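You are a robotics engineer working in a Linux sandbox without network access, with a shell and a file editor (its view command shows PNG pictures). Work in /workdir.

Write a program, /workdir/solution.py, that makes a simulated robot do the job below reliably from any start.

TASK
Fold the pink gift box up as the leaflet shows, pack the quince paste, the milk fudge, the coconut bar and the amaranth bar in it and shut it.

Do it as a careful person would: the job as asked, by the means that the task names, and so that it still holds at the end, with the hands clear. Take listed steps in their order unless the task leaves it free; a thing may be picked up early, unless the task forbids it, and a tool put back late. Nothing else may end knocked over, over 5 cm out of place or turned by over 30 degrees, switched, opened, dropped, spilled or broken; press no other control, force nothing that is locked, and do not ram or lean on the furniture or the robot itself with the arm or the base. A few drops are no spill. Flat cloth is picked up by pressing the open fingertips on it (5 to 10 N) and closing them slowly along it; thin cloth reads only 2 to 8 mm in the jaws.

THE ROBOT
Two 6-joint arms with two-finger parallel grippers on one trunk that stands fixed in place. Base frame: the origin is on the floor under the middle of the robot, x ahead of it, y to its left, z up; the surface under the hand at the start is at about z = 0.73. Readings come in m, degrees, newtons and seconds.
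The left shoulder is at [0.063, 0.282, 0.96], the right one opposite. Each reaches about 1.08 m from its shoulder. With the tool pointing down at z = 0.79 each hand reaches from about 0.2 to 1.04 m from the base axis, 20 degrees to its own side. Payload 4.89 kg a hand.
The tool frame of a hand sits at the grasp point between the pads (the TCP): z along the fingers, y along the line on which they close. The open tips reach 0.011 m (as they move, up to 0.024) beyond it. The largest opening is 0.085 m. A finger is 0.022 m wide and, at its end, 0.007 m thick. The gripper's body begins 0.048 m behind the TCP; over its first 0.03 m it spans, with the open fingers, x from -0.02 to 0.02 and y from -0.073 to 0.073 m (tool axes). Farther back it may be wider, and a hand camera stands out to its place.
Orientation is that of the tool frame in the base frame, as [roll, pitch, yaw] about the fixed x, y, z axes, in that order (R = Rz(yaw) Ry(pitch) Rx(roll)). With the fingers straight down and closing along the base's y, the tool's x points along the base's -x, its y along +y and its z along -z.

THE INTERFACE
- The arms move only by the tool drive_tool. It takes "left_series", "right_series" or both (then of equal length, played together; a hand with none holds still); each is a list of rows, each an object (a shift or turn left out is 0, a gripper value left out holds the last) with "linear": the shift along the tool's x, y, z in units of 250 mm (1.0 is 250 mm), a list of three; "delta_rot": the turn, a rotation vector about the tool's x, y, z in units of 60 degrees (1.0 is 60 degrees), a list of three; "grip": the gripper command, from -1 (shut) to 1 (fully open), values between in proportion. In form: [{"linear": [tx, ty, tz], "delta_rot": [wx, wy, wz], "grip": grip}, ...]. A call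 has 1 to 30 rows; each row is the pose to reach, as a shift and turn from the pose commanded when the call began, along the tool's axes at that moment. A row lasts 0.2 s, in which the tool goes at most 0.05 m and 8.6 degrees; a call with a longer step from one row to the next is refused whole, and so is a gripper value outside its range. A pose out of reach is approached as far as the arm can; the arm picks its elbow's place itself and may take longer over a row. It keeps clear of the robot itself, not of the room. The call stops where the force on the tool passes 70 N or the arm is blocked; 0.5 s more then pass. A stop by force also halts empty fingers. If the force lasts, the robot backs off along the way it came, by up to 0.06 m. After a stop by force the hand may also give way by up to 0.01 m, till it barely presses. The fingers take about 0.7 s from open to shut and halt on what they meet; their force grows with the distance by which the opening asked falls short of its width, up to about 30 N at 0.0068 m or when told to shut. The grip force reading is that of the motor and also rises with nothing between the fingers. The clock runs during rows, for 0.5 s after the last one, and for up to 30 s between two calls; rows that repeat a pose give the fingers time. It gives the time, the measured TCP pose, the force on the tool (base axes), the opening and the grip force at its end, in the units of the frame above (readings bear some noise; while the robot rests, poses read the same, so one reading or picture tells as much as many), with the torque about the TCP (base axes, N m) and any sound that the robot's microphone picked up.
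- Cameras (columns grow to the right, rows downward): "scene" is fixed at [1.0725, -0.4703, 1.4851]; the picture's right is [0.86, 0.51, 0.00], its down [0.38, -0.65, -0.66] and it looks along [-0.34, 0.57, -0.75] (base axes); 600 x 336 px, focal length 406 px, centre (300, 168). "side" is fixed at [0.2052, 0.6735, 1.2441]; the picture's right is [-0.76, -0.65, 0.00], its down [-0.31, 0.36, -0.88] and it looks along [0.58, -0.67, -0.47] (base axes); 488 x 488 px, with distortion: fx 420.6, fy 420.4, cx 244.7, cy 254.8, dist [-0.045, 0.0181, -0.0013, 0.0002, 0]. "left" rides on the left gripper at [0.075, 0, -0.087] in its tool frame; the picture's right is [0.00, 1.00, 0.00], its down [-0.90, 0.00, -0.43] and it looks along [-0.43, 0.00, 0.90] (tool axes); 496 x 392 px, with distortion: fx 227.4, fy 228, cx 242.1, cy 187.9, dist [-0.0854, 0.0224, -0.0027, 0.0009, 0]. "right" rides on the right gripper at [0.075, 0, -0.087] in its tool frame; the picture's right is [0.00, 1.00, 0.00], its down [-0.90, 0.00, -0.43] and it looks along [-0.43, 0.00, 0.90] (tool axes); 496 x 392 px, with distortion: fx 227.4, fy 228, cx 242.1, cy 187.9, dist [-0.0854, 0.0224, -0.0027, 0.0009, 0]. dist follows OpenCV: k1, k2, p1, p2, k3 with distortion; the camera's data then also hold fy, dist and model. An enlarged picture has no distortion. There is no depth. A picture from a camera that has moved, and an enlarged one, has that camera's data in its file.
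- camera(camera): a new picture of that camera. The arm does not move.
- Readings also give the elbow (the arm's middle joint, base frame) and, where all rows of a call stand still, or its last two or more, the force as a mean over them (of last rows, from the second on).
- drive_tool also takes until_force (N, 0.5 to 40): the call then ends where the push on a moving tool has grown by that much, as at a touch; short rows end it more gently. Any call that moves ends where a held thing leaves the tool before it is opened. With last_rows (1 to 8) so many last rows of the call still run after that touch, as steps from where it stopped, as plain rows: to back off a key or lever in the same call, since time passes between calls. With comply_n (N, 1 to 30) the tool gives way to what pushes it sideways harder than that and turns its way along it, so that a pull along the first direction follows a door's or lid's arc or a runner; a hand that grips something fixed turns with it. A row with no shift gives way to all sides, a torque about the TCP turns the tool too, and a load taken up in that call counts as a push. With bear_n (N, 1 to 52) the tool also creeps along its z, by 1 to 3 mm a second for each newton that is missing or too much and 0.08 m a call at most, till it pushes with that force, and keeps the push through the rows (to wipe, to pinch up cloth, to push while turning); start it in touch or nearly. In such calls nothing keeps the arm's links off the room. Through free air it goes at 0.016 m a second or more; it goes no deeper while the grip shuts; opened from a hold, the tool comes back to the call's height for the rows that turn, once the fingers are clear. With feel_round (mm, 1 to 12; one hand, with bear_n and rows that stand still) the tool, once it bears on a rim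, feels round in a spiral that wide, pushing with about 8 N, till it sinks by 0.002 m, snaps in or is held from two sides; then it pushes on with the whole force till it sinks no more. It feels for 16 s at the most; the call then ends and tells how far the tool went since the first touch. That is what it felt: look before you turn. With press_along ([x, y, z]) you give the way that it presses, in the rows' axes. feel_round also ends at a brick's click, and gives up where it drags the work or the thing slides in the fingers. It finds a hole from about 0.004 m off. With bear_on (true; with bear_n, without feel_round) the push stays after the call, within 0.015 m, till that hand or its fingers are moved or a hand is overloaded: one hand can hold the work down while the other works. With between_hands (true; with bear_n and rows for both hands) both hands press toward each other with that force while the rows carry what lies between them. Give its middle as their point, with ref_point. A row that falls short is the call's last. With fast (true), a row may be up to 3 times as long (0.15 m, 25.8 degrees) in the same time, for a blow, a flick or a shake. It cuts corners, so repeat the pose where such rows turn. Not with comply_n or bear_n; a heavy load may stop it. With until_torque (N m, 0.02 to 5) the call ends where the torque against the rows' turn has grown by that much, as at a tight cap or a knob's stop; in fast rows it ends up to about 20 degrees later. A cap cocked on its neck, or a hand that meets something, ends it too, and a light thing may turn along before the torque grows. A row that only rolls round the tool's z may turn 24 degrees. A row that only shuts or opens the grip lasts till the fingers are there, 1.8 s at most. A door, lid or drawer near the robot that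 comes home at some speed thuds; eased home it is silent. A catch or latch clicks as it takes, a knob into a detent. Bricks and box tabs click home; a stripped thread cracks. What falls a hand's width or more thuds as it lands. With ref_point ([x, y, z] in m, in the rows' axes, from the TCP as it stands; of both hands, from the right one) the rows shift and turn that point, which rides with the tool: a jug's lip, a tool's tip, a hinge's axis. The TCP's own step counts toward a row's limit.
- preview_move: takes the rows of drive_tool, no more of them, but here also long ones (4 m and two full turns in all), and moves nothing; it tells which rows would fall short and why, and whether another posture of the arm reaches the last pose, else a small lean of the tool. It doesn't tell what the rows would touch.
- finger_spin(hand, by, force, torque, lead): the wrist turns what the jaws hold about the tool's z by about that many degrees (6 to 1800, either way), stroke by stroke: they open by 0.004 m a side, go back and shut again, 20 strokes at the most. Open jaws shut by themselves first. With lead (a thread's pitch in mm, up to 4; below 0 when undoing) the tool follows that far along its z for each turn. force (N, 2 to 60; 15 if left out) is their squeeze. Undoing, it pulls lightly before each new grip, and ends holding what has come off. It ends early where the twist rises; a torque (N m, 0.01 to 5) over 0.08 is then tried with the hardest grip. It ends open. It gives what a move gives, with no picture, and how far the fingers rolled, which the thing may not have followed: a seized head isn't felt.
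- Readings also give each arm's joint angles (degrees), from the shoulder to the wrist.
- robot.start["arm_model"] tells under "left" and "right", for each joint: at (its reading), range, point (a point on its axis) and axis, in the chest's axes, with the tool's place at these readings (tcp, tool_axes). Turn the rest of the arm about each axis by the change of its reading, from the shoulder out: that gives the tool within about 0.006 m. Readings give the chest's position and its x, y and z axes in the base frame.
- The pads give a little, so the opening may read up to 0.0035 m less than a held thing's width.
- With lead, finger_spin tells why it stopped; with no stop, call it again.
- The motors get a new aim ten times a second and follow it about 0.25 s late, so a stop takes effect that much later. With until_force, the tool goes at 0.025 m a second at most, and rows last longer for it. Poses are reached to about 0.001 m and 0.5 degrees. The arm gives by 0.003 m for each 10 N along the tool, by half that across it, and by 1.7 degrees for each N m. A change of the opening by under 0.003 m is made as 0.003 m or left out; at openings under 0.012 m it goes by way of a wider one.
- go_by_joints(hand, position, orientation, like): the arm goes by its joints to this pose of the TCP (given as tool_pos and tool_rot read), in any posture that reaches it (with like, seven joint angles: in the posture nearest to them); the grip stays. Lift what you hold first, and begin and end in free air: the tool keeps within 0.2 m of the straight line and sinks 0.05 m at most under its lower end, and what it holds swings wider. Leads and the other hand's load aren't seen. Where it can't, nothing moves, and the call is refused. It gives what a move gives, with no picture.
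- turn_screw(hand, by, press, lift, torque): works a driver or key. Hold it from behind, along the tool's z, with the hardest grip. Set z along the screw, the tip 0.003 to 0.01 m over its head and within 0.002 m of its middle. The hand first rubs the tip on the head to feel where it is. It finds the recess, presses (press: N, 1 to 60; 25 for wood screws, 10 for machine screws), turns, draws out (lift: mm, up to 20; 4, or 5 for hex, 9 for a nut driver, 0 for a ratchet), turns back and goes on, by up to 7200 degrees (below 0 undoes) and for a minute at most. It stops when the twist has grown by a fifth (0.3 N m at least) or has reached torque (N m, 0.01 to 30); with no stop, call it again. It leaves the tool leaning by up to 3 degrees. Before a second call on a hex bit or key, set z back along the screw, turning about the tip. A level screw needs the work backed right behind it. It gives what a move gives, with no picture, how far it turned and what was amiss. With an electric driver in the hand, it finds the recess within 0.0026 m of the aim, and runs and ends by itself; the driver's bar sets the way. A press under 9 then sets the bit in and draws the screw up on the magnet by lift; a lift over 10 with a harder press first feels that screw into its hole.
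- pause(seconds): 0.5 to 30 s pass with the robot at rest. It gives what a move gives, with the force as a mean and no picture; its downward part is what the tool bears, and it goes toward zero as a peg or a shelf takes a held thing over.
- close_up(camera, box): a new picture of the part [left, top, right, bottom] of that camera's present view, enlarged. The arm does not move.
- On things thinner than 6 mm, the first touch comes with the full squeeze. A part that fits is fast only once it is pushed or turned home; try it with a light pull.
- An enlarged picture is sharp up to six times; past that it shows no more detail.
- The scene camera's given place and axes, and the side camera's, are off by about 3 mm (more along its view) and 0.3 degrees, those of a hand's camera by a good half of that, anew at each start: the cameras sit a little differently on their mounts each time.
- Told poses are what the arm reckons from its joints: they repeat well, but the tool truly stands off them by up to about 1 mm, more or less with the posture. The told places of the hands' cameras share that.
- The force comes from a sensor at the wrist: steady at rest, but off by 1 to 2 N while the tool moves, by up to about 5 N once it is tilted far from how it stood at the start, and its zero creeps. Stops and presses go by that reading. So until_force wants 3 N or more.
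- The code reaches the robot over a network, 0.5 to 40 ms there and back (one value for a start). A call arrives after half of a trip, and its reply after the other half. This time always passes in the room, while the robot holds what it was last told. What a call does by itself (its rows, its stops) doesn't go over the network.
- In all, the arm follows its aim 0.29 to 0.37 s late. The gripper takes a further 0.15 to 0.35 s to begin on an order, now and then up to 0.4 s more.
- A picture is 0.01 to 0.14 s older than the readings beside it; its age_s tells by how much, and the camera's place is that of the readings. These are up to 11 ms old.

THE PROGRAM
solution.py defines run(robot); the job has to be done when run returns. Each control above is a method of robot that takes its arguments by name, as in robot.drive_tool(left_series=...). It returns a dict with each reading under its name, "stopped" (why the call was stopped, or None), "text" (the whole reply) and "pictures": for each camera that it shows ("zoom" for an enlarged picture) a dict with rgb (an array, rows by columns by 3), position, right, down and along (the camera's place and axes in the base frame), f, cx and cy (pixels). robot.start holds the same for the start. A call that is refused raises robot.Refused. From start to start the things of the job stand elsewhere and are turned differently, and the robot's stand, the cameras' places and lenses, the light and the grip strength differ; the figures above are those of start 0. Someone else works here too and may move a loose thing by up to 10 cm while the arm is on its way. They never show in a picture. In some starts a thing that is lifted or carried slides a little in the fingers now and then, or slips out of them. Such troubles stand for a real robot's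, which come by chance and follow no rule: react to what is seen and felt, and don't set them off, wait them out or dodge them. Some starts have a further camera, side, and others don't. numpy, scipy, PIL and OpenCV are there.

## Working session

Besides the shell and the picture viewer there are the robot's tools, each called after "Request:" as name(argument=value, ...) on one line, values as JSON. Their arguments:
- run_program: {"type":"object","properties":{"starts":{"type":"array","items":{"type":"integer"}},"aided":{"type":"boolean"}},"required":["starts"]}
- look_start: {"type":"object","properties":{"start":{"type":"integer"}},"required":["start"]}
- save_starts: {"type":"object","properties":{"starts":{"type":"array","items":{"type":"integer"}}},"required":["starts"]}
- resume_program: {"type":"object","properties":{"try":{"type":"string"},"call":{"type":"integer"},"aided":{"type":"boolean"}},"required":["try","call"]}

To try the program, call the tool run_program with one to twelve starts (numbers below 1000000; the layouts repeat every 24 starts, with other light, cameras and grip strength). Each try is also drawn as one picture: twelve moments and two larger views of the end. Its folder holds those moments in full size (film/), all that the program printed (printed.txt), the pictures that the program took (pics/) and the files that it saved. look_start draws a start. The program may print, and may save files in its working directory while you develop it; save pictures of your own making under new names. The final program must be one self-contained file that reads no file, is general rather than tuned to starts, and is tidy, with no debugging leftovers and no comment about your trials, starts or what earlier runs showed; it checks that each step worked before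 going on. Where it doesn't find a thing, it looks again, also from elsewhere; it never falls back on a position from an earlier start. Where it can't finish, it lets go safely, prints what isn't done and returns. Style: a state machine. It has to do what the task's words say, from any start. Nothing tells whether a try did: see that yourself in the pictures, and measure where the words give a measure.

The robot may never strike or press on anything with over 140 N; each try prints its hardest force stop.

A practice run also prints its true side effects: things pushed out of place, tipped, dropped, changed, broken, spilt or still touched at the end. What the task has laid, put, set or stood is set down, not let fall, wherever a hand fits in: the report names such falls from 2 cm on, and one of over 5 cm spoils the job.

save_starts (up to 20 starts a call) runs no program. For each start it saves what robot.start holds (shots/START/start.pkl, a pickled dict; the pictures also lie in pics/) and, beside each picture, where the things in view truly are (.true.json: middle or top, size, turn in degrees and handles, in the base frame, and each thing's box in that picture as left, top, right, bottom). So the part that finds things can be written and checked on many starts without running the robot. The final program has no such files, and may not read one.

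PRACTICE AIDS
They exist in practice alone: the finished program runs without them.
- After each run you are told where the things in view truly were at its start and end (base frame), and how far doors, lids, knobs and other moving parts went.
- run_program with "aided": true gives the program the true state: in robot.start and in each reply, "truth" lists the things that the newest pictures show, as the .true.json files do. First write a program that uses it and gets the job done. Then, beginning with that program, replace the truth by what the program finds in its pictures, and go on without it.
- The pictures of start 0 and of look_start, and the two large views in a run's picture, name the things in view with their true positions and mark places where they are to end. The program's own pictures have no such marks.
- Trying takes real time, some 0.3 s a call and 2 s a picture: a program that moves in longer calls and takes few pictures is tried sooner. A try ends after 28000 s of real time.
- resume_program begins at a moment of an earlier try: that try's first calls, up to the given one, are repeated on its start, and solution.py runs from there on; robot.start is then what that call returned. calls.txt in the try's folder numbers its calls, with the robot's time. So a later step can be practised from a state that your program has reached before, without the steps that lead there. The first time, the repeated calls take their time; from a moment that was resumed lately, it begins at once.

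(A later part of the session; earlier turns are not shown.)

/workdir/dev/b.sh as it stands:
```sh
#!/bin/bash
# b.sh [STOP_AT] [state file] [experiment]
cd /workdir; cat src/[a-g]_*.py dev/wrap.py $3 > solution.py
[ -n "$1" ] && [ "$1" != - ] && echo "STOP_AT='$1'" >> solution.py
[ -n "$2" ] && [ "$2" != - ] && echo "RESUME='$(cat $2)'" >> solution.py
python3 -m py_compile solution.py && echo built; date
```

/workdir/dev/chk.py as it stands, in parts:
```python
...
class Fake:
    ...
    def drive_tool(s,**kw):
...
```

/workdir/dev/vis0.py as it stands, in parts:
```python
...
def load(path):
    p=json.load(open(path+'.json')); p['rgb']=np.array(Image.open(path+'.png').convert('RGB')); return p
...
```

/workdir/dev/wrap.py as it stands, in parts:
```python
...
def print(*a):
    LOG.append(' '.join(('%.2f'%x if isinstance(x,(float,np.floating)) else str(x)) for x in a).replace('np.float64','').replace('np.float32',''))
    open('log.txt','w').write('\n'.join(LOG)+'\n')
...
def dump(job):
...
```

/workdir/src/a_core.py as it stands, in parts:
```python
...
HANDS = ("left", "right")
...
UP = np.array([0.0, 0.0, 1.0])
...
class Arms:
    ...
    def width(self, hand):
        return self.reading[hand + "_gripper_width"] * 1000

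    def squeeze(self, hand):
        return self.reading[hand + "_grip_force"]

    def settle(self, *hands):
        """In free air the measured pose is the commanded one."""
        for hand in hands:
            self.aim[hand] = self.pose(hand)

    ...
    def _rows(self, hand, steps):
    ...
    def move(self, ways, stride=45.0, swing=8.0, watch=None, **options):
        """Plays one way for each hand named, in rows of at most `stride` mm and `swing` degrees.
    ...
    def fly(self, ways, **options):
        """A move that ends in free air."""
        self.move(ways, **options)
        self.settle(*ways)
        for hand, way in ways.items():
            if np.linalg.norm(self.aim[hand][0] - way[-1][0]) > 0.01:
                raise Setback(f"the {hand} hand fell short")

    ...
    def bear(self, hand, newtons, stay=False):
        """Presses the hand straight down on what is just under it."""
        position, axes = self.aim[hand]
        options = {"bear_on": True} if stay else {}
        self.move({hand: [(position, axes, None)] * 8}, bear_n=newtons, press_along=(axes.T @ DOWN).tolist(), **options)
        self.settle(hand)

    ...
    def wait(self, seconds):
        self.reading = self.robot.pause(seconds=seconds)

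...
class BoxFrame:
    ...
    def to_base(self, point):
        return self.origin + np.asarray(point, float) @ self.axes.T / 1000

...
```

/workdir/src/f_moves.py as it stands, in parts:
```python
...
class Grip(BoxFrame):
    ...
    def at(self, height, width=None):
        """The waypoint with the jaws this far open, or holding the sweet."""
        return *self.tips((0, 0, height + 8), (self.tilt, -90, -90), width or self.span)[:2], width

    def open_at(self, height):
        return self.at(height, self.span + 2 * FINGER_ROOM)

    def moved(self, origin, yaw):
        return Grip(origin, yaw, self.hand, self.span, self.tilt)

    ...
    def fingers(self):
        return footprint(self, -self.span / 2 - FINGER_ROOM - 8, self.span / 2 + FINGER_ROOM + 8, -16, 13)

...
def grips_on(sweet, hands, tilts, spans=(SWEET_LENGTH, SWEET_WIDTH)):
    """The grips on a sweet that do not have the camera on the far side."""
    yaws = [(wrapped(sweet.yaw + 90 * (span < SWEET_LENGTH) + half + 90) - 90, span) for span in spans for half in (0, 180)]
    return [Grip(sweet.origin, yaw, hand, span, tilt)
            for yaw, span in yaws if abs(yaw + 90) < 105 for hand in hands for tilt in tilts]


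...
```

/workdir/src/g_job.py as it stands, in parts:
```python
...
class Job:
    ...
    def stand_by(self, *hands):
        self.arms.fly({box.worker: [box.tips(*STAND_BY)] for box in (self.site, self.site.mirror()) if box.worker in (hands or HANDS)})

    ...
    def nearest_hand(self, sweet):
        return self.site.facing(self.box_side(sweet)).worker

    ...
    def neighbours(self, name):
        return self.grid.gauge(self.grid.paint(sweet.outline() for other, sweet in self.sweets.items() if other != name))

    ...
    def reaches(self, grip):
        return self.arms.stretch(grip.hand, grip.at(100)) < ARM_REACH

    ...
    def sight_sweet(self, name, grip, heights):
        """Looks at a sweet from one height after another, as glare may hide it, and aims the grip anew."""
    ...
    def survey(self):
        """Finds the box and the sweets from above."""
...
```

Request:
run_program(starts=[8,9,10,15,20,22], aided=true)

```text
start 8: the program ran to its end; ended at 453 s after 381 calls; force stops 0; side effects: none; picture: runs/064_start8/film.png
truly, at the start (base frame, m): pink gift box middle [0.771, -0.033, 0.731], turned -111.0 degrees; quince paste middle [0.697, 0.208, 0.739], turned 113.0 degrees; pink gift box inside top [0.775, -0.035, 0.732], turned -111.0 degrees; milk fudge middle [0.896, -0.246, 0.739], turned -10.0 degrees; coconut bar middle [0.75, -0.302, 0.739], turned 3.0 degrees; amaranth bar middle [1.004, 0.172, 0.739], turned 73.0 degrees; brass wing nut middle [0.84, 0.347, 0.83], turned -90.0 degrees; mill bridge middle [0.84, 0.411, 0.819], turned -90.0 degrees; pink gift box left front ear middle [0.737, 0.094, 0.731], turned to -0.0 degrees (shut 90.0, open 0.0); brass wing nut middle [0.84, 0.475, 0.83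], turned -90.0 degrees; pink gift box left inner wall middle [0.832, 0.124, 0.731], turned to 0.0 degrees (shut 90.0, open 0.0); pink gift box left wall top middle [0.821, 0.098, 0.731], turned to 0.0 degrees (shut 90.0, open 0.0); pink gift box left outer wall middle [0.811, 0.071, 0.731], turned to -0.0 degrees (shut 90.0, open 0.0); new grinding disc middle [0.92, 0.271, 0.742], turned -90.0 degrees; pink gift box right inner wall middle [0.71, -0.19, 0.731], turned to 0.0 degrees (shut 90.0, open 0.0); pink gift box right wall top middle [0.72, -0.164, 0.731], turned to 0.0 degrees (shut 90.0, open 0.0)
truly, at the end (base frame, m): pink gift box middle [0.771, -0.033, 0.731], turned -111.0 degrees; quince paste middle [0.697, 0.202, 0.747], turned 116.0 degrees; pink gift box inside top [0.775, -0.035, 0.732], turned -111.0 degrees; milk fudge middle [0.895, -0.238, 0.739], turned -15.0 degrees; coconut bar middle [0.748, -0.302, 0.739], turned 3.0 degrees; amaranth bar middle [1.011, 0.169, 0.739], turned 72.0 degrees; pink gift box left front ear middle [0.737, 0.094, 0.731], turned to -0.0 degrees (shut 90.0, open 0.0); brass wing nut middle [0.84, 0.347, 0.83], turned -90.0 degrees; pink gift box right inner wall middle [0.71, -0.19, 0.731], turned to 0.0 degrees (shut 90.0, open 0.0); pink gift box left inner wall middle [0.832, 0.124, 0.731], turned to 0.0 degrees (shut 90.0, open 0.0); pink gift box left wall top middle [0.821, 0.098, 0.731], turned to 0.0 degrees (shut 90.0, open 0.0); pink gift box left outer wall middle [0.811, 0.071, 0.731], turned to -0.0 degrees (shut 90.0, open 0.0); pink gift box front wall middle [0.697, -0.005, 0.731], turned to 0.0 degrees (shut 90.0, open 0.0); pink gift box right wall top middle [0.72, -0.164, 0.731], turned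 to 0.0 degrees (shut 90.0, open 0.0); mill bridge middle [0.84, 0.411, 0.819], turned -90.0 degrees; pink gift box right outer wall middle [0.731, -0.138, 0.731], turned to -0.0 degrees (shut 90.0, open 0.0)
truly, parts that move: pink gift box left front ear turns from 90 (shut) to 0 (open) degrees: -0 at the start, -0 to -0 on the way, -0 at the end; pink gift box left inner wall turns from 90 (shut) to 0 (open) degrees: 0 at the start, 0 to 0 on the way, 0 at the end; pink gift box left wall top turns from 90 (shut) to 0 (open) degrees: 0 at the start, 0 to 0 on the way, 0 at the end; pink gift box left outer wall turns from 90 (shut) to 0 (open) degrees: -0 at the start, -0 to -0 on the way, -0 at the end; pink gift box right inner wall turns from 90 (shut) to 0 (open) degrees: 0 at the start, 0 to 0 on the way, 0 at the end; pink gift box right wall top turns from 90 (shut) to 0 (open) degrees: 0 at the start, 0 to 0 on the way, 0 at the end; pink gift box right outer wall turns from 90 (shut) to 0 (open) degrees: -0 at the start, -0 to -0 on the way, -0 at the end; pink gift box right back ear turns from 90 (shut) to 0 (open) degrees: 0 at the start, 0 to 0 on the way, 0 at the end

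start 9: the program ran to its end; ended at 458 s after 401 calls; force stops 0; side effects: none; picture: runs/064_start9/film.png
truly, at the start (base frame, m): pink gift box middle [0.826, -0.011, 0.731], turned 96.0 degrees; quince paste middle [0.624, 0.314, 0.739], turned 10.0 degrees; pink gift box inside top [0.822, -0.012, 0.732], turned 96.0 degrees; milk fudge middle [0.802, -0.267, 0.739], turned 130.0 degrees; coconut bar middle [0.626, -0.275, 0.739], turned -68.0 degrees; amaranth bar middle [0.679, 0.181, 0.739], turned -30.0 degrees; brass wing nut middle [0.74, 0.397, 0.83], turned -90.0 degrees; pink gift box left lid wing middle [0.678, -0.125, 0.731], turned to 0.0 degrees (shut 90.0, open 0.0); pink gift box tuck flap middle [0.595, -0.037, 0.731], turned to -0.0 degrees (shut 90.0, open 0.0); mill bridge middle [0.74, 0.461, 0.819], turned -90.0 degrees; pink gift box lid middle [0.669, -0.029, 0.731], turned to -0.0 degrees (shut 90.0, open 0.0); brass wing nut middle [0.74, 0.525, 0.83], turned -90.0 degrees; pink gift box left back ear middle [0.76, -0.126, 0.731], turned to 0.0 degrees (shut 90.0, open 0.0); new grinding disc middle [0.82, 0.321, 0.742], turned -90.0 degrees; pink gift box back wall middle [0.747, -0.02, 0.731], turned to -0.0 degrees (shut 90.0, open 0.0); pink gift box right lid wing middle [0.657, 0.067, 0.731], turned to 0.0 degrees (shut 90.0, open 0.0)
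truly, at the end (base frame, m): pink gift box middle [0.826, -0.011, 0.731], turned 96.0 degrees; quince paste middle [0.625, 0.309, 0.739], turned 18.0 degrees; pink gift box inside top [0.822, -0.012, 0.732], turned 96.0 degrees; milk fudge middle [0.817, -0.247, 0.739], turned 90.0 degrees; coconut bar middle [0.628, -0.275, 0.739], turned -67.0 degrees; amaranth bar middle [0.682, 0.18, 0.739], turned -26.0 degrees; brass wing nut middle [0.74, 0.397, 0.83], turned -90.0 degrees; mill bridge middle [0.74, 0.461, 0.819], turned -90.0 degrees; pink gift box left lid wing middle [0.678, -0.125, 0.731], turned to 0.0 degrees (shut 90.0, open 0.0); pink gift box right lid wing middle [0.657, 0.067, 0.731], turned to 0.0 degrees (shut 90.0, open 0.0); pink gift box tuck flap middle [0.595, -0.037, 0.731], turned to -0.0 degrees (shut 90.0, open 0.0); brass wing nut middle [0.74, 0.525, 0.83], turned -90.0 degrees; pink gift box left back ear middle [0.76, -0.126, 0.731], turned to 0.0 degrees (shut 90.0, open 0.0); new grinding disc middle [0.82, 0.321, 0.742], turned -90.0 degrees; pink gift box right back ear middle [0.737, 0.086, 0.731], turned to 0.0 degrees (shut 90.0, open 0.0); pink gift box lid middle [0.669, -0.029, 0.731], turned to -0.0 degrees (shut 90.0, open 0.0)
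truly, parts that move: pink gift box left lid wing turns from 90 (shut) to 0 (open) degrees: 0 at the start, 0 to 0 on the way, 0 at the end; pink gift box tuck flap turns from 90 (shut) to 0 (open) degrees: -0 at the start, -0 to -0 on the way, -0 at the end; pink gift box lid turns from 90 (shut) to 0 (open) degrees: -0 at the start, -0 to -0 on the way, -0 at the end; pink gift box left back ear turns from 90 (shut) to 0 (open) degrees: 0 at the start, 0 to 0 on the way, 0 at the end; pink gift box back wall turns from 90 (shut) to 0 (open) degrees: -0 at the start, -0 to -0 on the way, -0 at the end; pink gift box right lid wing turns from 90 (shut) to 0 (open) degrees: 0 at the start, 0 to 0 on the way, 0 at the end; pink gift box right back ear turns from 90 (shut) to 0 (open) degrees: 0 at the start, 0 to 0 on the way, 0 at the end; pink gift box right outer wall turns from 90 (shut) to 0 (open) degrees: -0 at the start, -0 to -0 on the way, -0 at the end

start 10: the program ran to its end; ended at 95 s after 78 calls; force stops 0; side effects: milk fudge was let fall 4 cm into its place; picture: runs/064_start10/film.png
truly, at the start (base frame, m): pink gift box middle [0.688, -0.105, 0.731], turned -84.0 degrees; quince paste middle [0.919, 0.088, 0.739], turned 30.0 degrees; pink gift box inside top [0.692, -0.105, 0.732], turned -84.0 degrees; milk fudge middle [0.74, -0.383, 0.739], turned 2.0 degrees; coconut bar middle [0.881, -0.323, 0.739], turned 100.0 degrees; amaranth bar middle [0.748, 0.147, 0.739], turned -9.0 degrees; pink gift box left inner wall middle [0.671, 0.062, 0.731], turned to 0.0 degrees (shut 90.0, open 0.0); pink gift box left front ear middle [0.6, -0.007, 0.731], turned to -0.0 degrees (shut 90.0, open 0.0); pink gift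 box left wall top middle [0.674, 0.034, 0.731], turned to 0.0 degrees (shut 90.0, open 0.0); pink gift box left outer wall middle [0.677, 0.006, 0.731], turned to -0.0 degrees (shut 90.0, open 0.0); brass wing nut middle [0.79, 0.297, 0.83], turned -90.0 degrees; pink gift box left back ear middle [0.755, 0.009, 0.731], turned to 0.0 degrees (shut 90.0, open 0.0); pink gift box front wall middle [0.61, -0.114, 0.731], turned to 0.0 degrees (shut 90.0, open 0.0); mill bridge middle [0.79, 0.361, 0.819], turned -90.0 degrees; pink gift box right inner wall middle [0.706, -0.273, 0.731], turned to 0.0 degrees (shut 90.0, open 0.0); pink gift box right front ear middle [0.622, -0.219, 0.731], turned to -0.0 degrees (shut 90.0, open 0.0)
truly, at the end (base frame, m): pink gift box middle [0.688, -0.105, 0.731], turned -84.0 degrees; quince paste middle [0.919, 0.088, 0.739], turned 30.0 degrees; pink gift box inside top [0.692, -0.105, 0.732], turned -84.0 degrees; milk fudge middle [0.823, -0.441, 0.739], turned 41.0 degrees; coconut bar middle [0.881, -0.323, 0.739], turned 100.0 degrees; amaranth bar middle [0.748, 0.147, 0.739], turned -9.0 degrees; pink gift box right front ear middle [0.622, -0.219, 0.731], turned to -0.0 degrees (shut 90.0, open 0.0); pink gift box right inner wall middle [0.706, -0.273, 0.731], turned to 0.0 degrees (shut 90.0, open 0.0); brass wing nut middle [0.79, 0.297, 0.83], turned -90.0 degrees; pink gift box right wall top middle [0.703, -0.245, 0.731], turned to 0.0 degrees (shut 90.0, open 0.0); pink gift box right outer wall middle [0.7, -0.217, 0.731], turned to -0.0 degrees (shut 90.0, open 0.0); mill bridge middle [0.79, 0.361, 0.819], turned -90.0 degrees; pink gift box left inner wall middle [0.671, 0.062, 0.731], turned to 0.0 degrees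 (shut 90.0, open 0.0); brass wing nut middle [0.79, 0.425, 0.83], turned -90.0 degrees; pink gift box front wall middle [0.61, -0.114, 0.731], turned to 0.0 degrees (shut 90.0, open 0.0); pink gift box left wall top middle [0.674, 0.034, 0.731], turned to 0.0 degrees (shut 90.0, open 0.0)
truly, parts that move: pink gift box left inner wall turns from 90 (shut) to 0 (open) degrees: 0 at the start, 0 to 0 on the way, 0 at the end; pink gift box left front ear turns from 90 (shut) to 0 (open) degrees: -0 at the start, -0 to -0 on the way, -0 at the end; pink gift box left wall top turns from 90 (shut) to 0 (open) degrees: 0 at the start, 0 to 0 on the way, 0 at the end; pink gift box left outer wall turns from 90 (shut) to 0 (open) degrees: -0 at the start, -0 to -0 on the way, -0 at the end; pink gift box left back ear turns from 90 (shut) to 0 (open) degrees: 0 at the start, 0 to 0 on the way, 0 at the end; pink gift box front wall turns from 90 (shut) to 0 (open) degrees: 0 at the start, 0 to 0 on the way, 0 at the end; pink gift box right inner wall turns from 90 (shut) to 0 (open) degrees: 0 at the start, 0 to 0 on the way, 0 at the end; pink gift box right front ear turns from 90 (shut) to 0 (open) degrees: -0 at the start, -0 to -0 on the way, -0 at the end

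start 15: the program ran to its end; ended at 401 s after 342 calls; force stops 0; side effects: none; picture: runs/064_start15/film.png
truly, at the start (base frame, m): pink gift box middle [0.798, -0.119, 0.731], turned -105.0 degrees; quince paste middle [0.783, 0.16, 0.739], turned 129.0 degrees; pink gift box inside top [0.802, -0.121, 0.732], turned -105.0 degrees; milk fudge middle [0.823, -0.366, 0.739], turned 136.0 degrees; coconut bar middle [0.961, -0.307, 0.74], turned -51.0 degrees; amaranth bar middle [0.955, 0.03, 0.739], turned 84.0 degrees; pink gift box right inner wall middle [0.753, -0.282, 0.731], turned to 0.0 degrees (shut 90.0, open 0.0); pink gift box right wall top middle [0.761, -0.255, 0.731], turned to 0.0 degrees (shut 90.0, open 0.0); pink gift box right outer wall middle [0.768, -0.227, 0.731], turned to 0.0 degrees (shut 90.0, open 0.0); pink gift box right front ear middle [0.695, -0.202, 0.731], turned to -0.0 degrees (shut 90.0, open 0.0); pink gift box right back ear middle [0.845, -0.243, 0.731], turned to 0.0 degrees (shut 90.0, open 0.0); brass wing nut middle [0.84, 0.297, 0.83], turned -90.0 degrees; mill bridge middle [0.84, 0.361, 0.819], turned -90.0 degrees; pink gift box right lid wing middle [0.926, -0.255, 0.731], turned to -0.0 degrees (shut 90.0, open 0.0); pink gift box front wall middle [0.722, -0.099, 0.731], turned to -0.0 degrees (shut 90.0, open 0.0); brass wing nut middle [0.84, 0.425, 0.83], turned -90.0 degrees
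truly, at the end (base frame, m): pink gift box middle [0.798, -0.119, 0.731], turned -105.0 degrees; quince paste middle [0.783, 0.158, 0.739], turned 126.0 degrees; pink gift box inside top [0.802, -0.12, 0.732], turned -105.0 degrees; milk fudge middle [0.725, -0.431, 0.739], turned 168.0 degrees; coconut bar middle [0.966, -0.308, 0.74], turned -54.0 degrees; amaranth bar middle [0.962, 0.03, 0.739], turned 85.0 degrees; pink gift box right inner wall middle [0.753, -0.282, 0.731], turned to -0.0 degrees (shut 90.0, open 0.0); brass wing nut middle [0.84, 0.297, 0.83], turned -90.0 degrees; pink gift box right wall top middle [0.761, -0.255, 0.731], turned to -0.0 degrees (shut 90.0, open 0.0); pink gift box right front ear middle [0.695, -0.202, 0.731], turned to 0.0 degrees (shut 90.0, open 0.0); pink gift box right outer wall middle [0.768, -0.227, 0.731], turned to -0.0 degrees (shut 90.0, open 0.0); mill bridge middle [0.84, 0.361, 0.819], turned -90.0 degrees; pink gift box left front ear middle [0.751, 0.004, 0.731], turned to 0.0 degrees (shut 90.0, open 0.0); pink gift box right back ear middle [0.845, -0.243, 0.731], turned to 0.0 degrees (shut 90.0, open 0.0); brass wing nut middle [0.84, 0.425, 0.83], turned -90.0 degrees; pink gift box left inner wall middle [0.842, 0.043, 0.731], turned to -0.0 degrees (shut 90.0, open 0.0)
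truly, parts that move: pink gift box right inner wall turns from 90 (shut) to 0 (open) degrees: 0 at the start, 0 to 0 on the way, -0 at the end; pink gift box right wall top turns from 90 (shut) to 0 (open) degrees: 0 at the start, 0 to 0 on the way, -0 at the end; pink gift box right outer wall turns from 90 (shut) to 0 (open) degrees: 0 at the start, 0 to 0 on the way, -0 at the end; pink gift box right front ear turns from 90 (shut) to 0 (open) degrees: -0 at the start, -0 to -0 on the way, 0 at the end; pink gift box right back ear turns from 90 (shut) to 0 (open) degrees: 0 at the start, 0 to 0 on the way, 0 at the end; pink gift box right lid wing turns from 90 (shut) to 0 (open) degrees: -0 at the start, -0 to -0 on the way, -0 at the end; pink gift box front wall turns from 90 (shut) to 0 (open) degrees: -0 at the start, -0 to -0 on the way, -0 at the end; pink gift box left front ear turns from 90 (shut) to 0 (open) degrees: -0 at the start, -0 to -0 on the way, 0 at the end

start 20: the program ran to its end; ended at 456 s after 392 calls; force stops 0; side effects: none; picture: runs/064_start20/film.png
truly, at the start (base frame, m): pink gift box middle [0.687, -0.026, 0.731], turned -67.0 degrees; quince paste middle [0.69, 0.252, 0.739], turned -162.0 degrees; pink gift box inside top [0.691, -0.024, 0.732], turned -67.0 degrees; milk fudge middle [0.715, -0.289, 0.739], turned 136.0 degrees; coconut bar middle [0.803, -0.253, 0.739], turned 172.0 degrees; amaranth bar middle [0.84, 0.209, 0.739], turned -30.0 degrees; brass wing nut middle [0.79, 0.397, 0.83], turned -90.0 degrees; pink gift box left inner wall middle [0.621, 0.129, 0.731], turned to 0.0 degrees (shut 90.0, open 0.0); pink gift box left wall top middle [0.632, 0.103, 0.731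], turned to 0.0 degrees (shut 90.0, open 0.0); mill bridge middle [0.79, 0.461, 0.819], turned -90.0 degrees; pink gift box right front ear middle [0.657, -0.155, 0.731], turned to -0.0 degrees (shut 90.0, open 0.0); pink gift box left back ear middle [0.717, 0.103, 0.731], turned to 0.0 degrees (shut 90.0, open 0.0); pink gift box left outer wall middle [0.643, 0.077, 0.731], turned to -0.0 degrees (shut 90.0, open 0.0); pink gift box left lid wing middle [0.796, 0.126, 0.731], turned to 0.0 degrees (shut 90.0, open 0.0); pink gift box right inner wall middle [0.753, -0.181, 0.731], turned to 0.0 degrees (shut 90.0, open 0.0); pink gift box right wall top middle [0.742, -0.155, 0.731], turned to 0.0 degrees (shut 90.0, open 0.0)
truly, at the end (base frame, m): pink gift box middle [0.687, -0.026, 0.731], turned -67.0 degrees; quince paste middle [0.69, 0.25, 0.739], turned -165.0 degrees; pink gift box inside top [0.691, -0.024, 0.732], turned -67.0 degrees; milk fudge middle [0.723, -0.294, 0.739], turned 128.0 degrees; coconut bar middle [0.803, -0.253, 0.739], turned 172.0 degrees; amaranth bar middle [0.845, 0.204, 0.739], turned -28.0 degrees; pink gift box left inner wall middle [0.621, 0.129, 0.731], turned to 0.0 degrees (shut 90.0, open 0.0); pink gift box right front ear middle [0.657, -0.155, 0.731], turned to -0.0 degrees (shut 90.0, open 0.0); pink gift box left wall top middle [0.632, 0.103, 0.731], turned to 0.0 degrees (shut 90.0, open 0.0); brass wing nut middle [0.79, 0.397, 0.83], turned -90.0 degrees; pink gift box left outer wall middle [0.643, 0.077, 0.731], turned to -0.0 degrees (shut 90.0, open 0.0); pink gift box right inner wall middle [0.753, -0.181, 0.731], turned to 0.0 degrees (shut 90.0, open 0.0); pink gift box left back ear middle [0.717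, 0.103, 0.731], turned to 0.0 degrees (shut 90.0, open 0.0); pink gift box right wall top middle [0.742, -0.155, 0.731], turned to 0.0 degrees (shut 90.0, open 0.0); pink gift box right outer wall middle [0.731, -0.129, 0.731], turned to -0.0 degrees (shut 90.0, open 0.0); pink gift box left front ear middle [0.574, 0.042, 0.731], turned to -0.0 degrees (shut 90.0, open 0.0)
truly, parts that move: pink gift box left inner wall turns from 90 (shut) to 0 (open) degrees: 0 at the start, 0 to 0 on the way, 0 at the end; pink gift box left wall top turns from 90 (shut) to 0 (open) degrees: 0 at the start, 0 to 0 on the way, 0 at the end; pink gift box right front ear turns from 90 (shut) to 0 (open) degrees: -0 at the start, -0 to -0 on the way, -0 at the end; pink gift box left back ear turns from 90 (shut) to 0 (open) degrees: 0 at the start, 0 to 0 on the way, 0 at the end; pink gift box left outer wall turns from 90 (shut) to 0 (open) degrees: -0 at the start, -0 to -0 on the way, -0 at the end; pink gift box left lid wing turns from 90 (shut) to 0 (open) degrees: 0 at the start, 0 to 0 on the way, 0 at the end; pink gift box right inner wall turns from 90 (shut) to 0 (open) degrees: 0 at the start, 0 to 0 on the way, 0 at the end; pink gift box right wall top turns from 90 (shut) to 0 (open) degrees: 0 at the start, 0 to 0 on the way, 0 at the end

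start 22: the program ran to its end; ended at 393 s after 324 calls; force stops 0; side effects: quince paste was let fall 5 cm into its place; picture: runs/064_start22/film.png
truly, at the start (base frame, m): pink gift box middle [0.771, -0.097, 0.731], turned -99.0 degrees; quince paste middle [0.939, 0.091, 0.739], turned -11.0 degrees; pink gift box inside top [0.775, -0.098, 0.732], turned -99.0 degrees; milk fudge middle [0.936, -0.335, 0.739], turned -94.0 degrees; coconut bar middle [0.845, -0.317, 0.739], turned -23.0 degrees; amaranth bar middle [0.752, 0.155, 0.739], turned -65.0 degrees; brass wing nut middle [0.84, 0.347, 0.83], turned -90.0 degrees; pink gift box left front ear middle [0.71, 0.02, 0.731], turned to -0.0 degrees (shut 90.0, open 0.0); mill bridge middle [0.84, 0.411, 0.819], turned -90.0 degrees; pink gift box right inner wall middle [0.745, -0.263, 0.731], turned to 0.0 degrees (shut 90.0, open 0.0); pink gift box left inner wall middle [0.797, 0.069, 0.731], turned to 0.0 degrees (shut 90.0, open 0.0); pink gift box left wall top middle [0.793, 0.042, 0.731], turned to 0.0 degrees (shut 90.0, open 0.0); pink gift box right wall top middle [0.749, -0.236, 0.731], turned to 0.0 degrees (shut 90.0, open 0.0); pink gift box left outer wall middle [0.788, 0.014, 0.731], turned to -0.0 degrees (shut 90.0, open 0.0); brass wing nut middle [0.84, 0.475, 0.83], turned -90.0 degrees; pink gift box right outer wall middle [0.753, -0.208, 0.731], turned to -0.0 degrees (shut 90.0, open 0.0)
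truly, at the end (base frame, m): pink gift box middle [0.771, -0.097, 0.731], turned -99.0 degrees; quince paste middle [0.935, 0.09, 0.739], turned -7.0 degrees; pink gift box inside top [0.775, -0.098, 0.732], turned -99.0 degrees; milk fudge middle [0.94, -0.334, 0.739], turned -91.0 degrees; coconut bar middle [0.846, -0.318, 0.739], turned -20.0 degrees; amaranth bar middle [0.75, 0.152, 0.739], turned -65.0 degrees; pink gift box right front ear middle [0.677, -0.19, 0.731], turned to -0.0 degrees (shut 90.0, open 0.0); pink gift box right inner wall middle [0.745, -0.263, 0.731], turned to 0.0 degrees (shut 90.0, open 0.0); pink gift box right wall top middle [0.749, -0.236, 0.731], turned to 0.0 degrees (shut 90.0, open 0.0); brass wing nut middle [0.84, 0.347, 0.83], turned -90.0 degrees; pink gift box right outer wall middle [0.753, -0.208, 0.731], turned to -0.0 degrees (shut 90.0, open 0.0); mill bridge middle [0.84, 0.411, 0.819], turned -90.0 degrees; pink gift box right back ear middle [0.831, -0.215, 0.731], turned to 0.0 degrees (shut 90.0, open 0.0); pink gift box front wall middle [0.693, -0.085, 0.731], turned to 0.0 degrees (shut 90.0, open 0.0); brass wing nut middle [0.84, 0.475, 0.83], turned -90.0 degrees; pink gift box left inner wall middle [0.797, 0.069, 0.731], turned to 0.0 degrees (shut 90.0, open 0.0)
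truly, parts that move: pink gift box left front ear turns from 90 (shut) to 0 (open) degrees: -0 at the start, -0 to -0 on the way, -0 at the end; pink gift box right inner wall turns from 90 (shut) to 0 (open) degrees: 0 at the start, 0 to 0 on the way, 0 at the end; pink gift box left inner wall turns from 90 (shut) to 0 (open) degrees: 0 at the start, 0 to 0 on the way, 0 at the end; pink gift box left wall top turns from 90 (shut) to 0 (open) degrees: 0 at the start, 0 to 0 on the way, 0 at the end; pink gift box right wall top turns from 90 (shut) to 0 (open) degrees: 0 at the start, 0 to 0 on the way, 0 at the end; pink gift box left outer wall turns from 90 (shut) to 0 (open) degrees: -0 at the start, -0 to -0 on the way, -0 at the end; pink gift box right outer wall turns from 90 (shut) to 0 (open) degrees: -0 at the start, -0 to -0 on the way, -0 at the end; pink gift box right back ear turns from 90 (shut) to 0 (open) degrees: 0 at the start, 0 to 0 on the way, 0 at the end
```

```bash
cd /workdir && for d in runs/064_*; do echo $d; cat $d/log.txt | cut -c1-300 | grep -v SURVEY; done
```

```text
runs/064_start10
milk fudge moved
mil 58 20 1.4>0.0z-30t180
milk fudge moved
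Traceback (most recent call last):
  File "solution.py", line 1741, in run
    try: experiment(job,spy) if 'experiment' in globals() else job.work(state)
         ~~~~~~~~~~^^^^^^^^^
  File "solution.py", line 1759, in experiment
    s=job.sweets[name]; nb=job.neighbours(name)
      ~~~~~~~~~~^^^^^^
KeyError: 'milk fudge'

[95s #72] end
runs/064_start15
milk fudge moved
mil 58 20 0.5>0.1 0.6>1.2 0.7>0.0z-30
milk fudge moved
mil 34 20 1.5>1.2 3.7>3.7 0.8>1.0 (s)0.6>0.4
ama 58 30 1.0>0.9 3.6>4.0 0.6>0.5 (s)0.7>0.8 0.6>0.1 1.8>1.7 0.5>0.1 (s)1.0>0.6
qui 58 6 1.2>0.9 1.6*>0.2 1.2>0.2 (s)1.2>1.2 1.5>1.1 1.5>1.3 0.8>0.9 (s)0.9>0.4
qui 34 20 1.0>0.6 0.9>0.9 0.1*>0.1z-30 (s)0.4>0.1z-30
coc 58 30 12.1>11.7
coc 34 20 7.0>7.0z2
[401s #194] end
runs/064_start20
mil 58 20 1.1>1.5 0.7>0.1z-30 3.4>3.5 (s)0.8>0.9 0.9>1.1 0.9>0.6 0.8>1.1 (s)1.0>0.0z-30
mil 34 20 0.3>0.7 4.6>4.2 1.1>0.8 (s)1.1>0.6z-2
ama 58 6 1.1>0.9 1.3*>0.4z2 0.0>0.1z-30 (s)0.5>0.1 0.1>0.5 0.0>0.0z-30 0.1>0.1z-30 (s)0.1>0.1z-30
ama 34 30 0.7>1.0 0.5>0.6 1.5>1.5 (s)1.0>0.4
qui 58 6 1.1>0.6 1.7>1.0/0.2* 1.1>0.9 (s)1.7>0.6 0.6>0.9 0.7>0.8 0.5>1.3 (s)0.6>0.2
qui 34 30 0.8>1.1 0.1>1.1 0.8>1.7 (s)0.9>0.9z-2
coc 58 30 10.2>10.6
coc 34 6 10.2>10.4
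[456s #196] end
runs/064_start22
mil 58 20 0.9>1.3 0.3>1.0 1.7>1.7 (s)1.5>0.8 1.0>0.9 0.6>0.1z-30 1.1>1.0 (s)0.2>0.1z-30
mil 34 20 1.3>2.0 1.0>1.3 0.7>0.5 (s)0.4>0.1z-30
ama 58 6 0.8>1.4 0.3>0.8 2.1>1.7 (s)0.8>0.7 0.1>0.5 1.1>1.1 1.4>1.7 (s)0.8>1.0
ama 34 30 0.7>1.5 1.0>1.0 2.1>1.6 (s)0.8>1.5
qui 34 20 1.0>0.1z-30 0.9>0.1z-30 0.6>0.8 (s)0.7>0.7
coc 58 30 12.1>11.9
coc 34 30 10.0>9.6
[392s #169] end
runs/064_start8
mil 58 20 1.9>1.6 0.8>1.3 0.6>0.2 (s)0.8>0.0z-30 0.6>0.9 0.8>0.4z2 0.6>0.0z-6 (s)0.1>0.0z-30
mil 34 20 1.0>1.0z-2 0.7*>0.0z-30 0.1>0.0z-30 (s)0.1>0.2z-30
ama 58 20 1.4>1.1 1.6>1.4 1.8*>1.1z2 (s)0.8>0.2z2 1.2>0.8 0.5*>1.1 1.3*>1.4 (s)0.3>0.7z2
qui 58 30 0.5>0.7 0.2>0.1z-22t91 2.1>1.2z8t90 (s)1.3>0.5z6t90/1.0* 1.0>0.0*z-22t90 1.2>0.2z8t90 0.9*>1.0z8t92 (s)0.7>0.7z8t90
quince paste moved
quince paste moved
coc 58 6 5.7>5.2
coc 34 20 4.4>4.9
[453s #224] end
runs/064_start9
mil 58 20 1.2>1.1 0.3>0.0z-30 10.1>9.8 (s)9.2>9.3 10.2>10.1 9.5>9.3 9.7>9.1z-2 (s)9.0>7.9
mil 34 20 3.8>2.6 1.4>0.0z-30 0.1>1.0 (s)0.4>0.1z-30
ama 58 6 1.3>0.7 0.0*>1.6z2 0.0*>1.6 (s)0.1>0.2 0.7>1.7 0.7>0.5 0.6>0.8 (s)0.3>0.2
ama 34 30 1.5>0.9z-2 0.5>0.8 1.6>1.4 (s)0.4>1.3
qui 58 6 0.9>0.8 1.3>0.6 1.2*>0.6 (s)1.0>0.2 1.3>1.4 1.3*>0.7 1.7>1.4 (s)0.6>0.6
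qui 34 30 0.7>0.6 0.1*>0.1z-30 0.7>0.1z-30 (s)0.3>0.0z-30
coc 58 30 6.7>7.5
coc 34 6 7.0>7.3
[458s #205] end
```

```bash
cd /workdir && cat > dev/x65.py <<'E'
def experiment(job,spy):
    a=job.arms; job.survey(); job.stand_by(); rng=np.random.default_rng(1); DATA=[]
    def rows(h,steps,**k):
        r=spy.r.drive_tool(**{h+'_series':a._rows(h,steps)},**k); a.reading=r
        if r['stopped']: a.settle(h)
        else: a.aim[h]=steps[-1][:2]
        return '*' if r['stopped'] else ''
    a.move({h:[(*a.aim[h],0)]*8 for h in HANDS}); S={h:a.squeeze(h) for h in HANDS}; print('strength',S)
    for name,span in PLAN:
        for attempt in range(2):
            if name not in job.sweets: break
            s=job.sweets[name]; nb=job.neighbours(name)
            G=[g for g in grips_on(s,HANDS,(6,20,30),[span]) if job.reaches(g) and nb(g.fingers())>2]
            if not G: break
            g=max(G,key=lambda g:20*(g.hand==job.nearest_hand(s))-g.tilt/6); h=g.hand
            a.fly({h:[g.open_at(130)]})
            try:
                for heights in ((100,140),(40,70,100)): g=job.sight_sweet(name,g,heights)
            except Setback: print(name,'moved'); job.survey(); job.stand_by(); continue
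            a.fly({h:[g.open_at(30)]}); a.fly({h:[g.open_at(0)]},stride=16)
            k={'q':0.47,'m':2.0,'a':2.5}[name[0]]*58/span; size=span
            def probe(size):
                for n in range(12):
                    w=size+0.3-0.7/k*(n+1) if name[0]=='q' else size+0.3-0.45*(n+1); rows(h,[g.at(0,w+3.5)]*2); rows(h,[(*a.aim[h],w)]*3); F=[a.squeeze(h)]
                    for _ in range(3): rows(h,[(*a.aim[h],None)]); F.append(a.squeeze(h))
                    if np.mean(F)>0.55: break
                return w+np.mean(F)/k
            zero=span-np.mean([probe(span),probe(span)]); V=VARIANTS(name,span); order=[v for n in range(ROUNDS) for v in rng.permutation(list(V))]
            for v in order:
                gj=g.moved(g.to_base((rng.uniform(-1.2,1.2),0,0)),g.yaw+rng.uniform(-2,2))
                rows(h,[(*a.aim[h],size+8)]*2); e=V[v](a,h,gj,size,rows); w,f=a.width(h),a.squeeze(h); a.wait(0.5); w2,f2=a.width(h),a.squeeze(h)
                rows(h,[gj.at(0)]); dent=None
                if e or abs(f2-f)>1.5 or w2+f2/k<size-0.9: new=min(size,probe(size)+zero); dent=size-new
                DATA.append(dict(name=name[:3],span=span,v=str(v),e=e,w=w,f=f,w2=w2,f2=f2,size=size,dent=dent,S=S[h],tilt=g.tilt)); json.dump(DATA,open('data.json','w'))
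                if dent and dent>0.35: size=new
                if size<span-8: break
            rows(h,[(*a.aim[h],span+20)]); a.move({h:[g.open_at(0)]*2}); a.fly({h:[g.open_at(130)]}); job.stand_by()
            break
def plain(depth,pre=5):
    def f(a,h,g,size,rows):
        rows(h,[g.at(0,size+pre)]*2); return rows(h,[(*a.aim[h],size-depth)]*10)
    return f
def rubbing(depth):
    def f(a,h,g,size,rows):
        rows(h,[g.at(-4,size+4)]*2); a.settle(h); a.bear(h,4)
        e=rows(h,[(*a.aim[h],size-depth)]*4); p,R=a.aim[h]
        return e or rows(h,[(p+UP*z/1000,R,None) for z in (0.5,1,1.5,2,3,5,8,8,8,8,8,8,8)])
    return f
def lifting(depth):
    def f(a,h,g,size,rows):
        rows(h,[g.at(-4,size+5)]*2); return rows(h,[g.at(z,size-depth) for z in (-3,-2,-1,0,2,4,6,6,6,6,6,6)])
    return f
E
cat > dev/x65a.py <<'E'
PLAN=[('milk fudge',58.),('amaranth bar',58.),('quince paste',58.),('milk fudge',34.),('amaranth bar',34.)]; ROUNDS=7
def VARIANTS(name,span):
    if name[0]=='q': return {'q3.5':plain(3.5),'q5':plain(5),'q7':plain(7),'q9':plain(9)}
    if span<40: return {'x2.4':plain(2.4),'x1.6':plain(1.6)}
    return {'A4':plain(4),'B6':plain(6),'E2.7':plain(2.7),'Cr':rubbing(4),'Dl':lifting(4),'Fs':plain(4,0.6)}
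E
cat > dev/an.py <<'E'
import json,glob,sys,numpy as np,collections
R=collections.defaultdict(list)
for run in sys.argv[1:]:
  for f in sorted(glob.glob(f'runs/{run}_start*/data.json')):
    D=json.load(open(f)); print(f.split('/')[1],D[0]['S'],len(D),'ev',sum(bool(d['e']) or (d['dent'] or 0)>.8 for d in D),end=' | ')
    for d in D: R[d['v']].append(d)
print()
for v,D in sorted(R.items()):
    ev=[d for d in D if d['e'] or (d['dent'] or 0)>0.8]; ok=[d['f2'] for d in D if d not in ev]
    print(v,f"n={len(D)} ev={len(ev)} F={np.percentile(ok,[5,50,95]).round(1)}",' '.join(f"{d['name'][0]}{d['dent'] or 0:.1f}{d['e']}" for d in ev))
E
cat dev/x65.py dev/x65a.py > dev/x.py; dev/b.sh - - dev/x.py
```

```text
built
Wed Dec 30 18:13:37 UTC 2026
```

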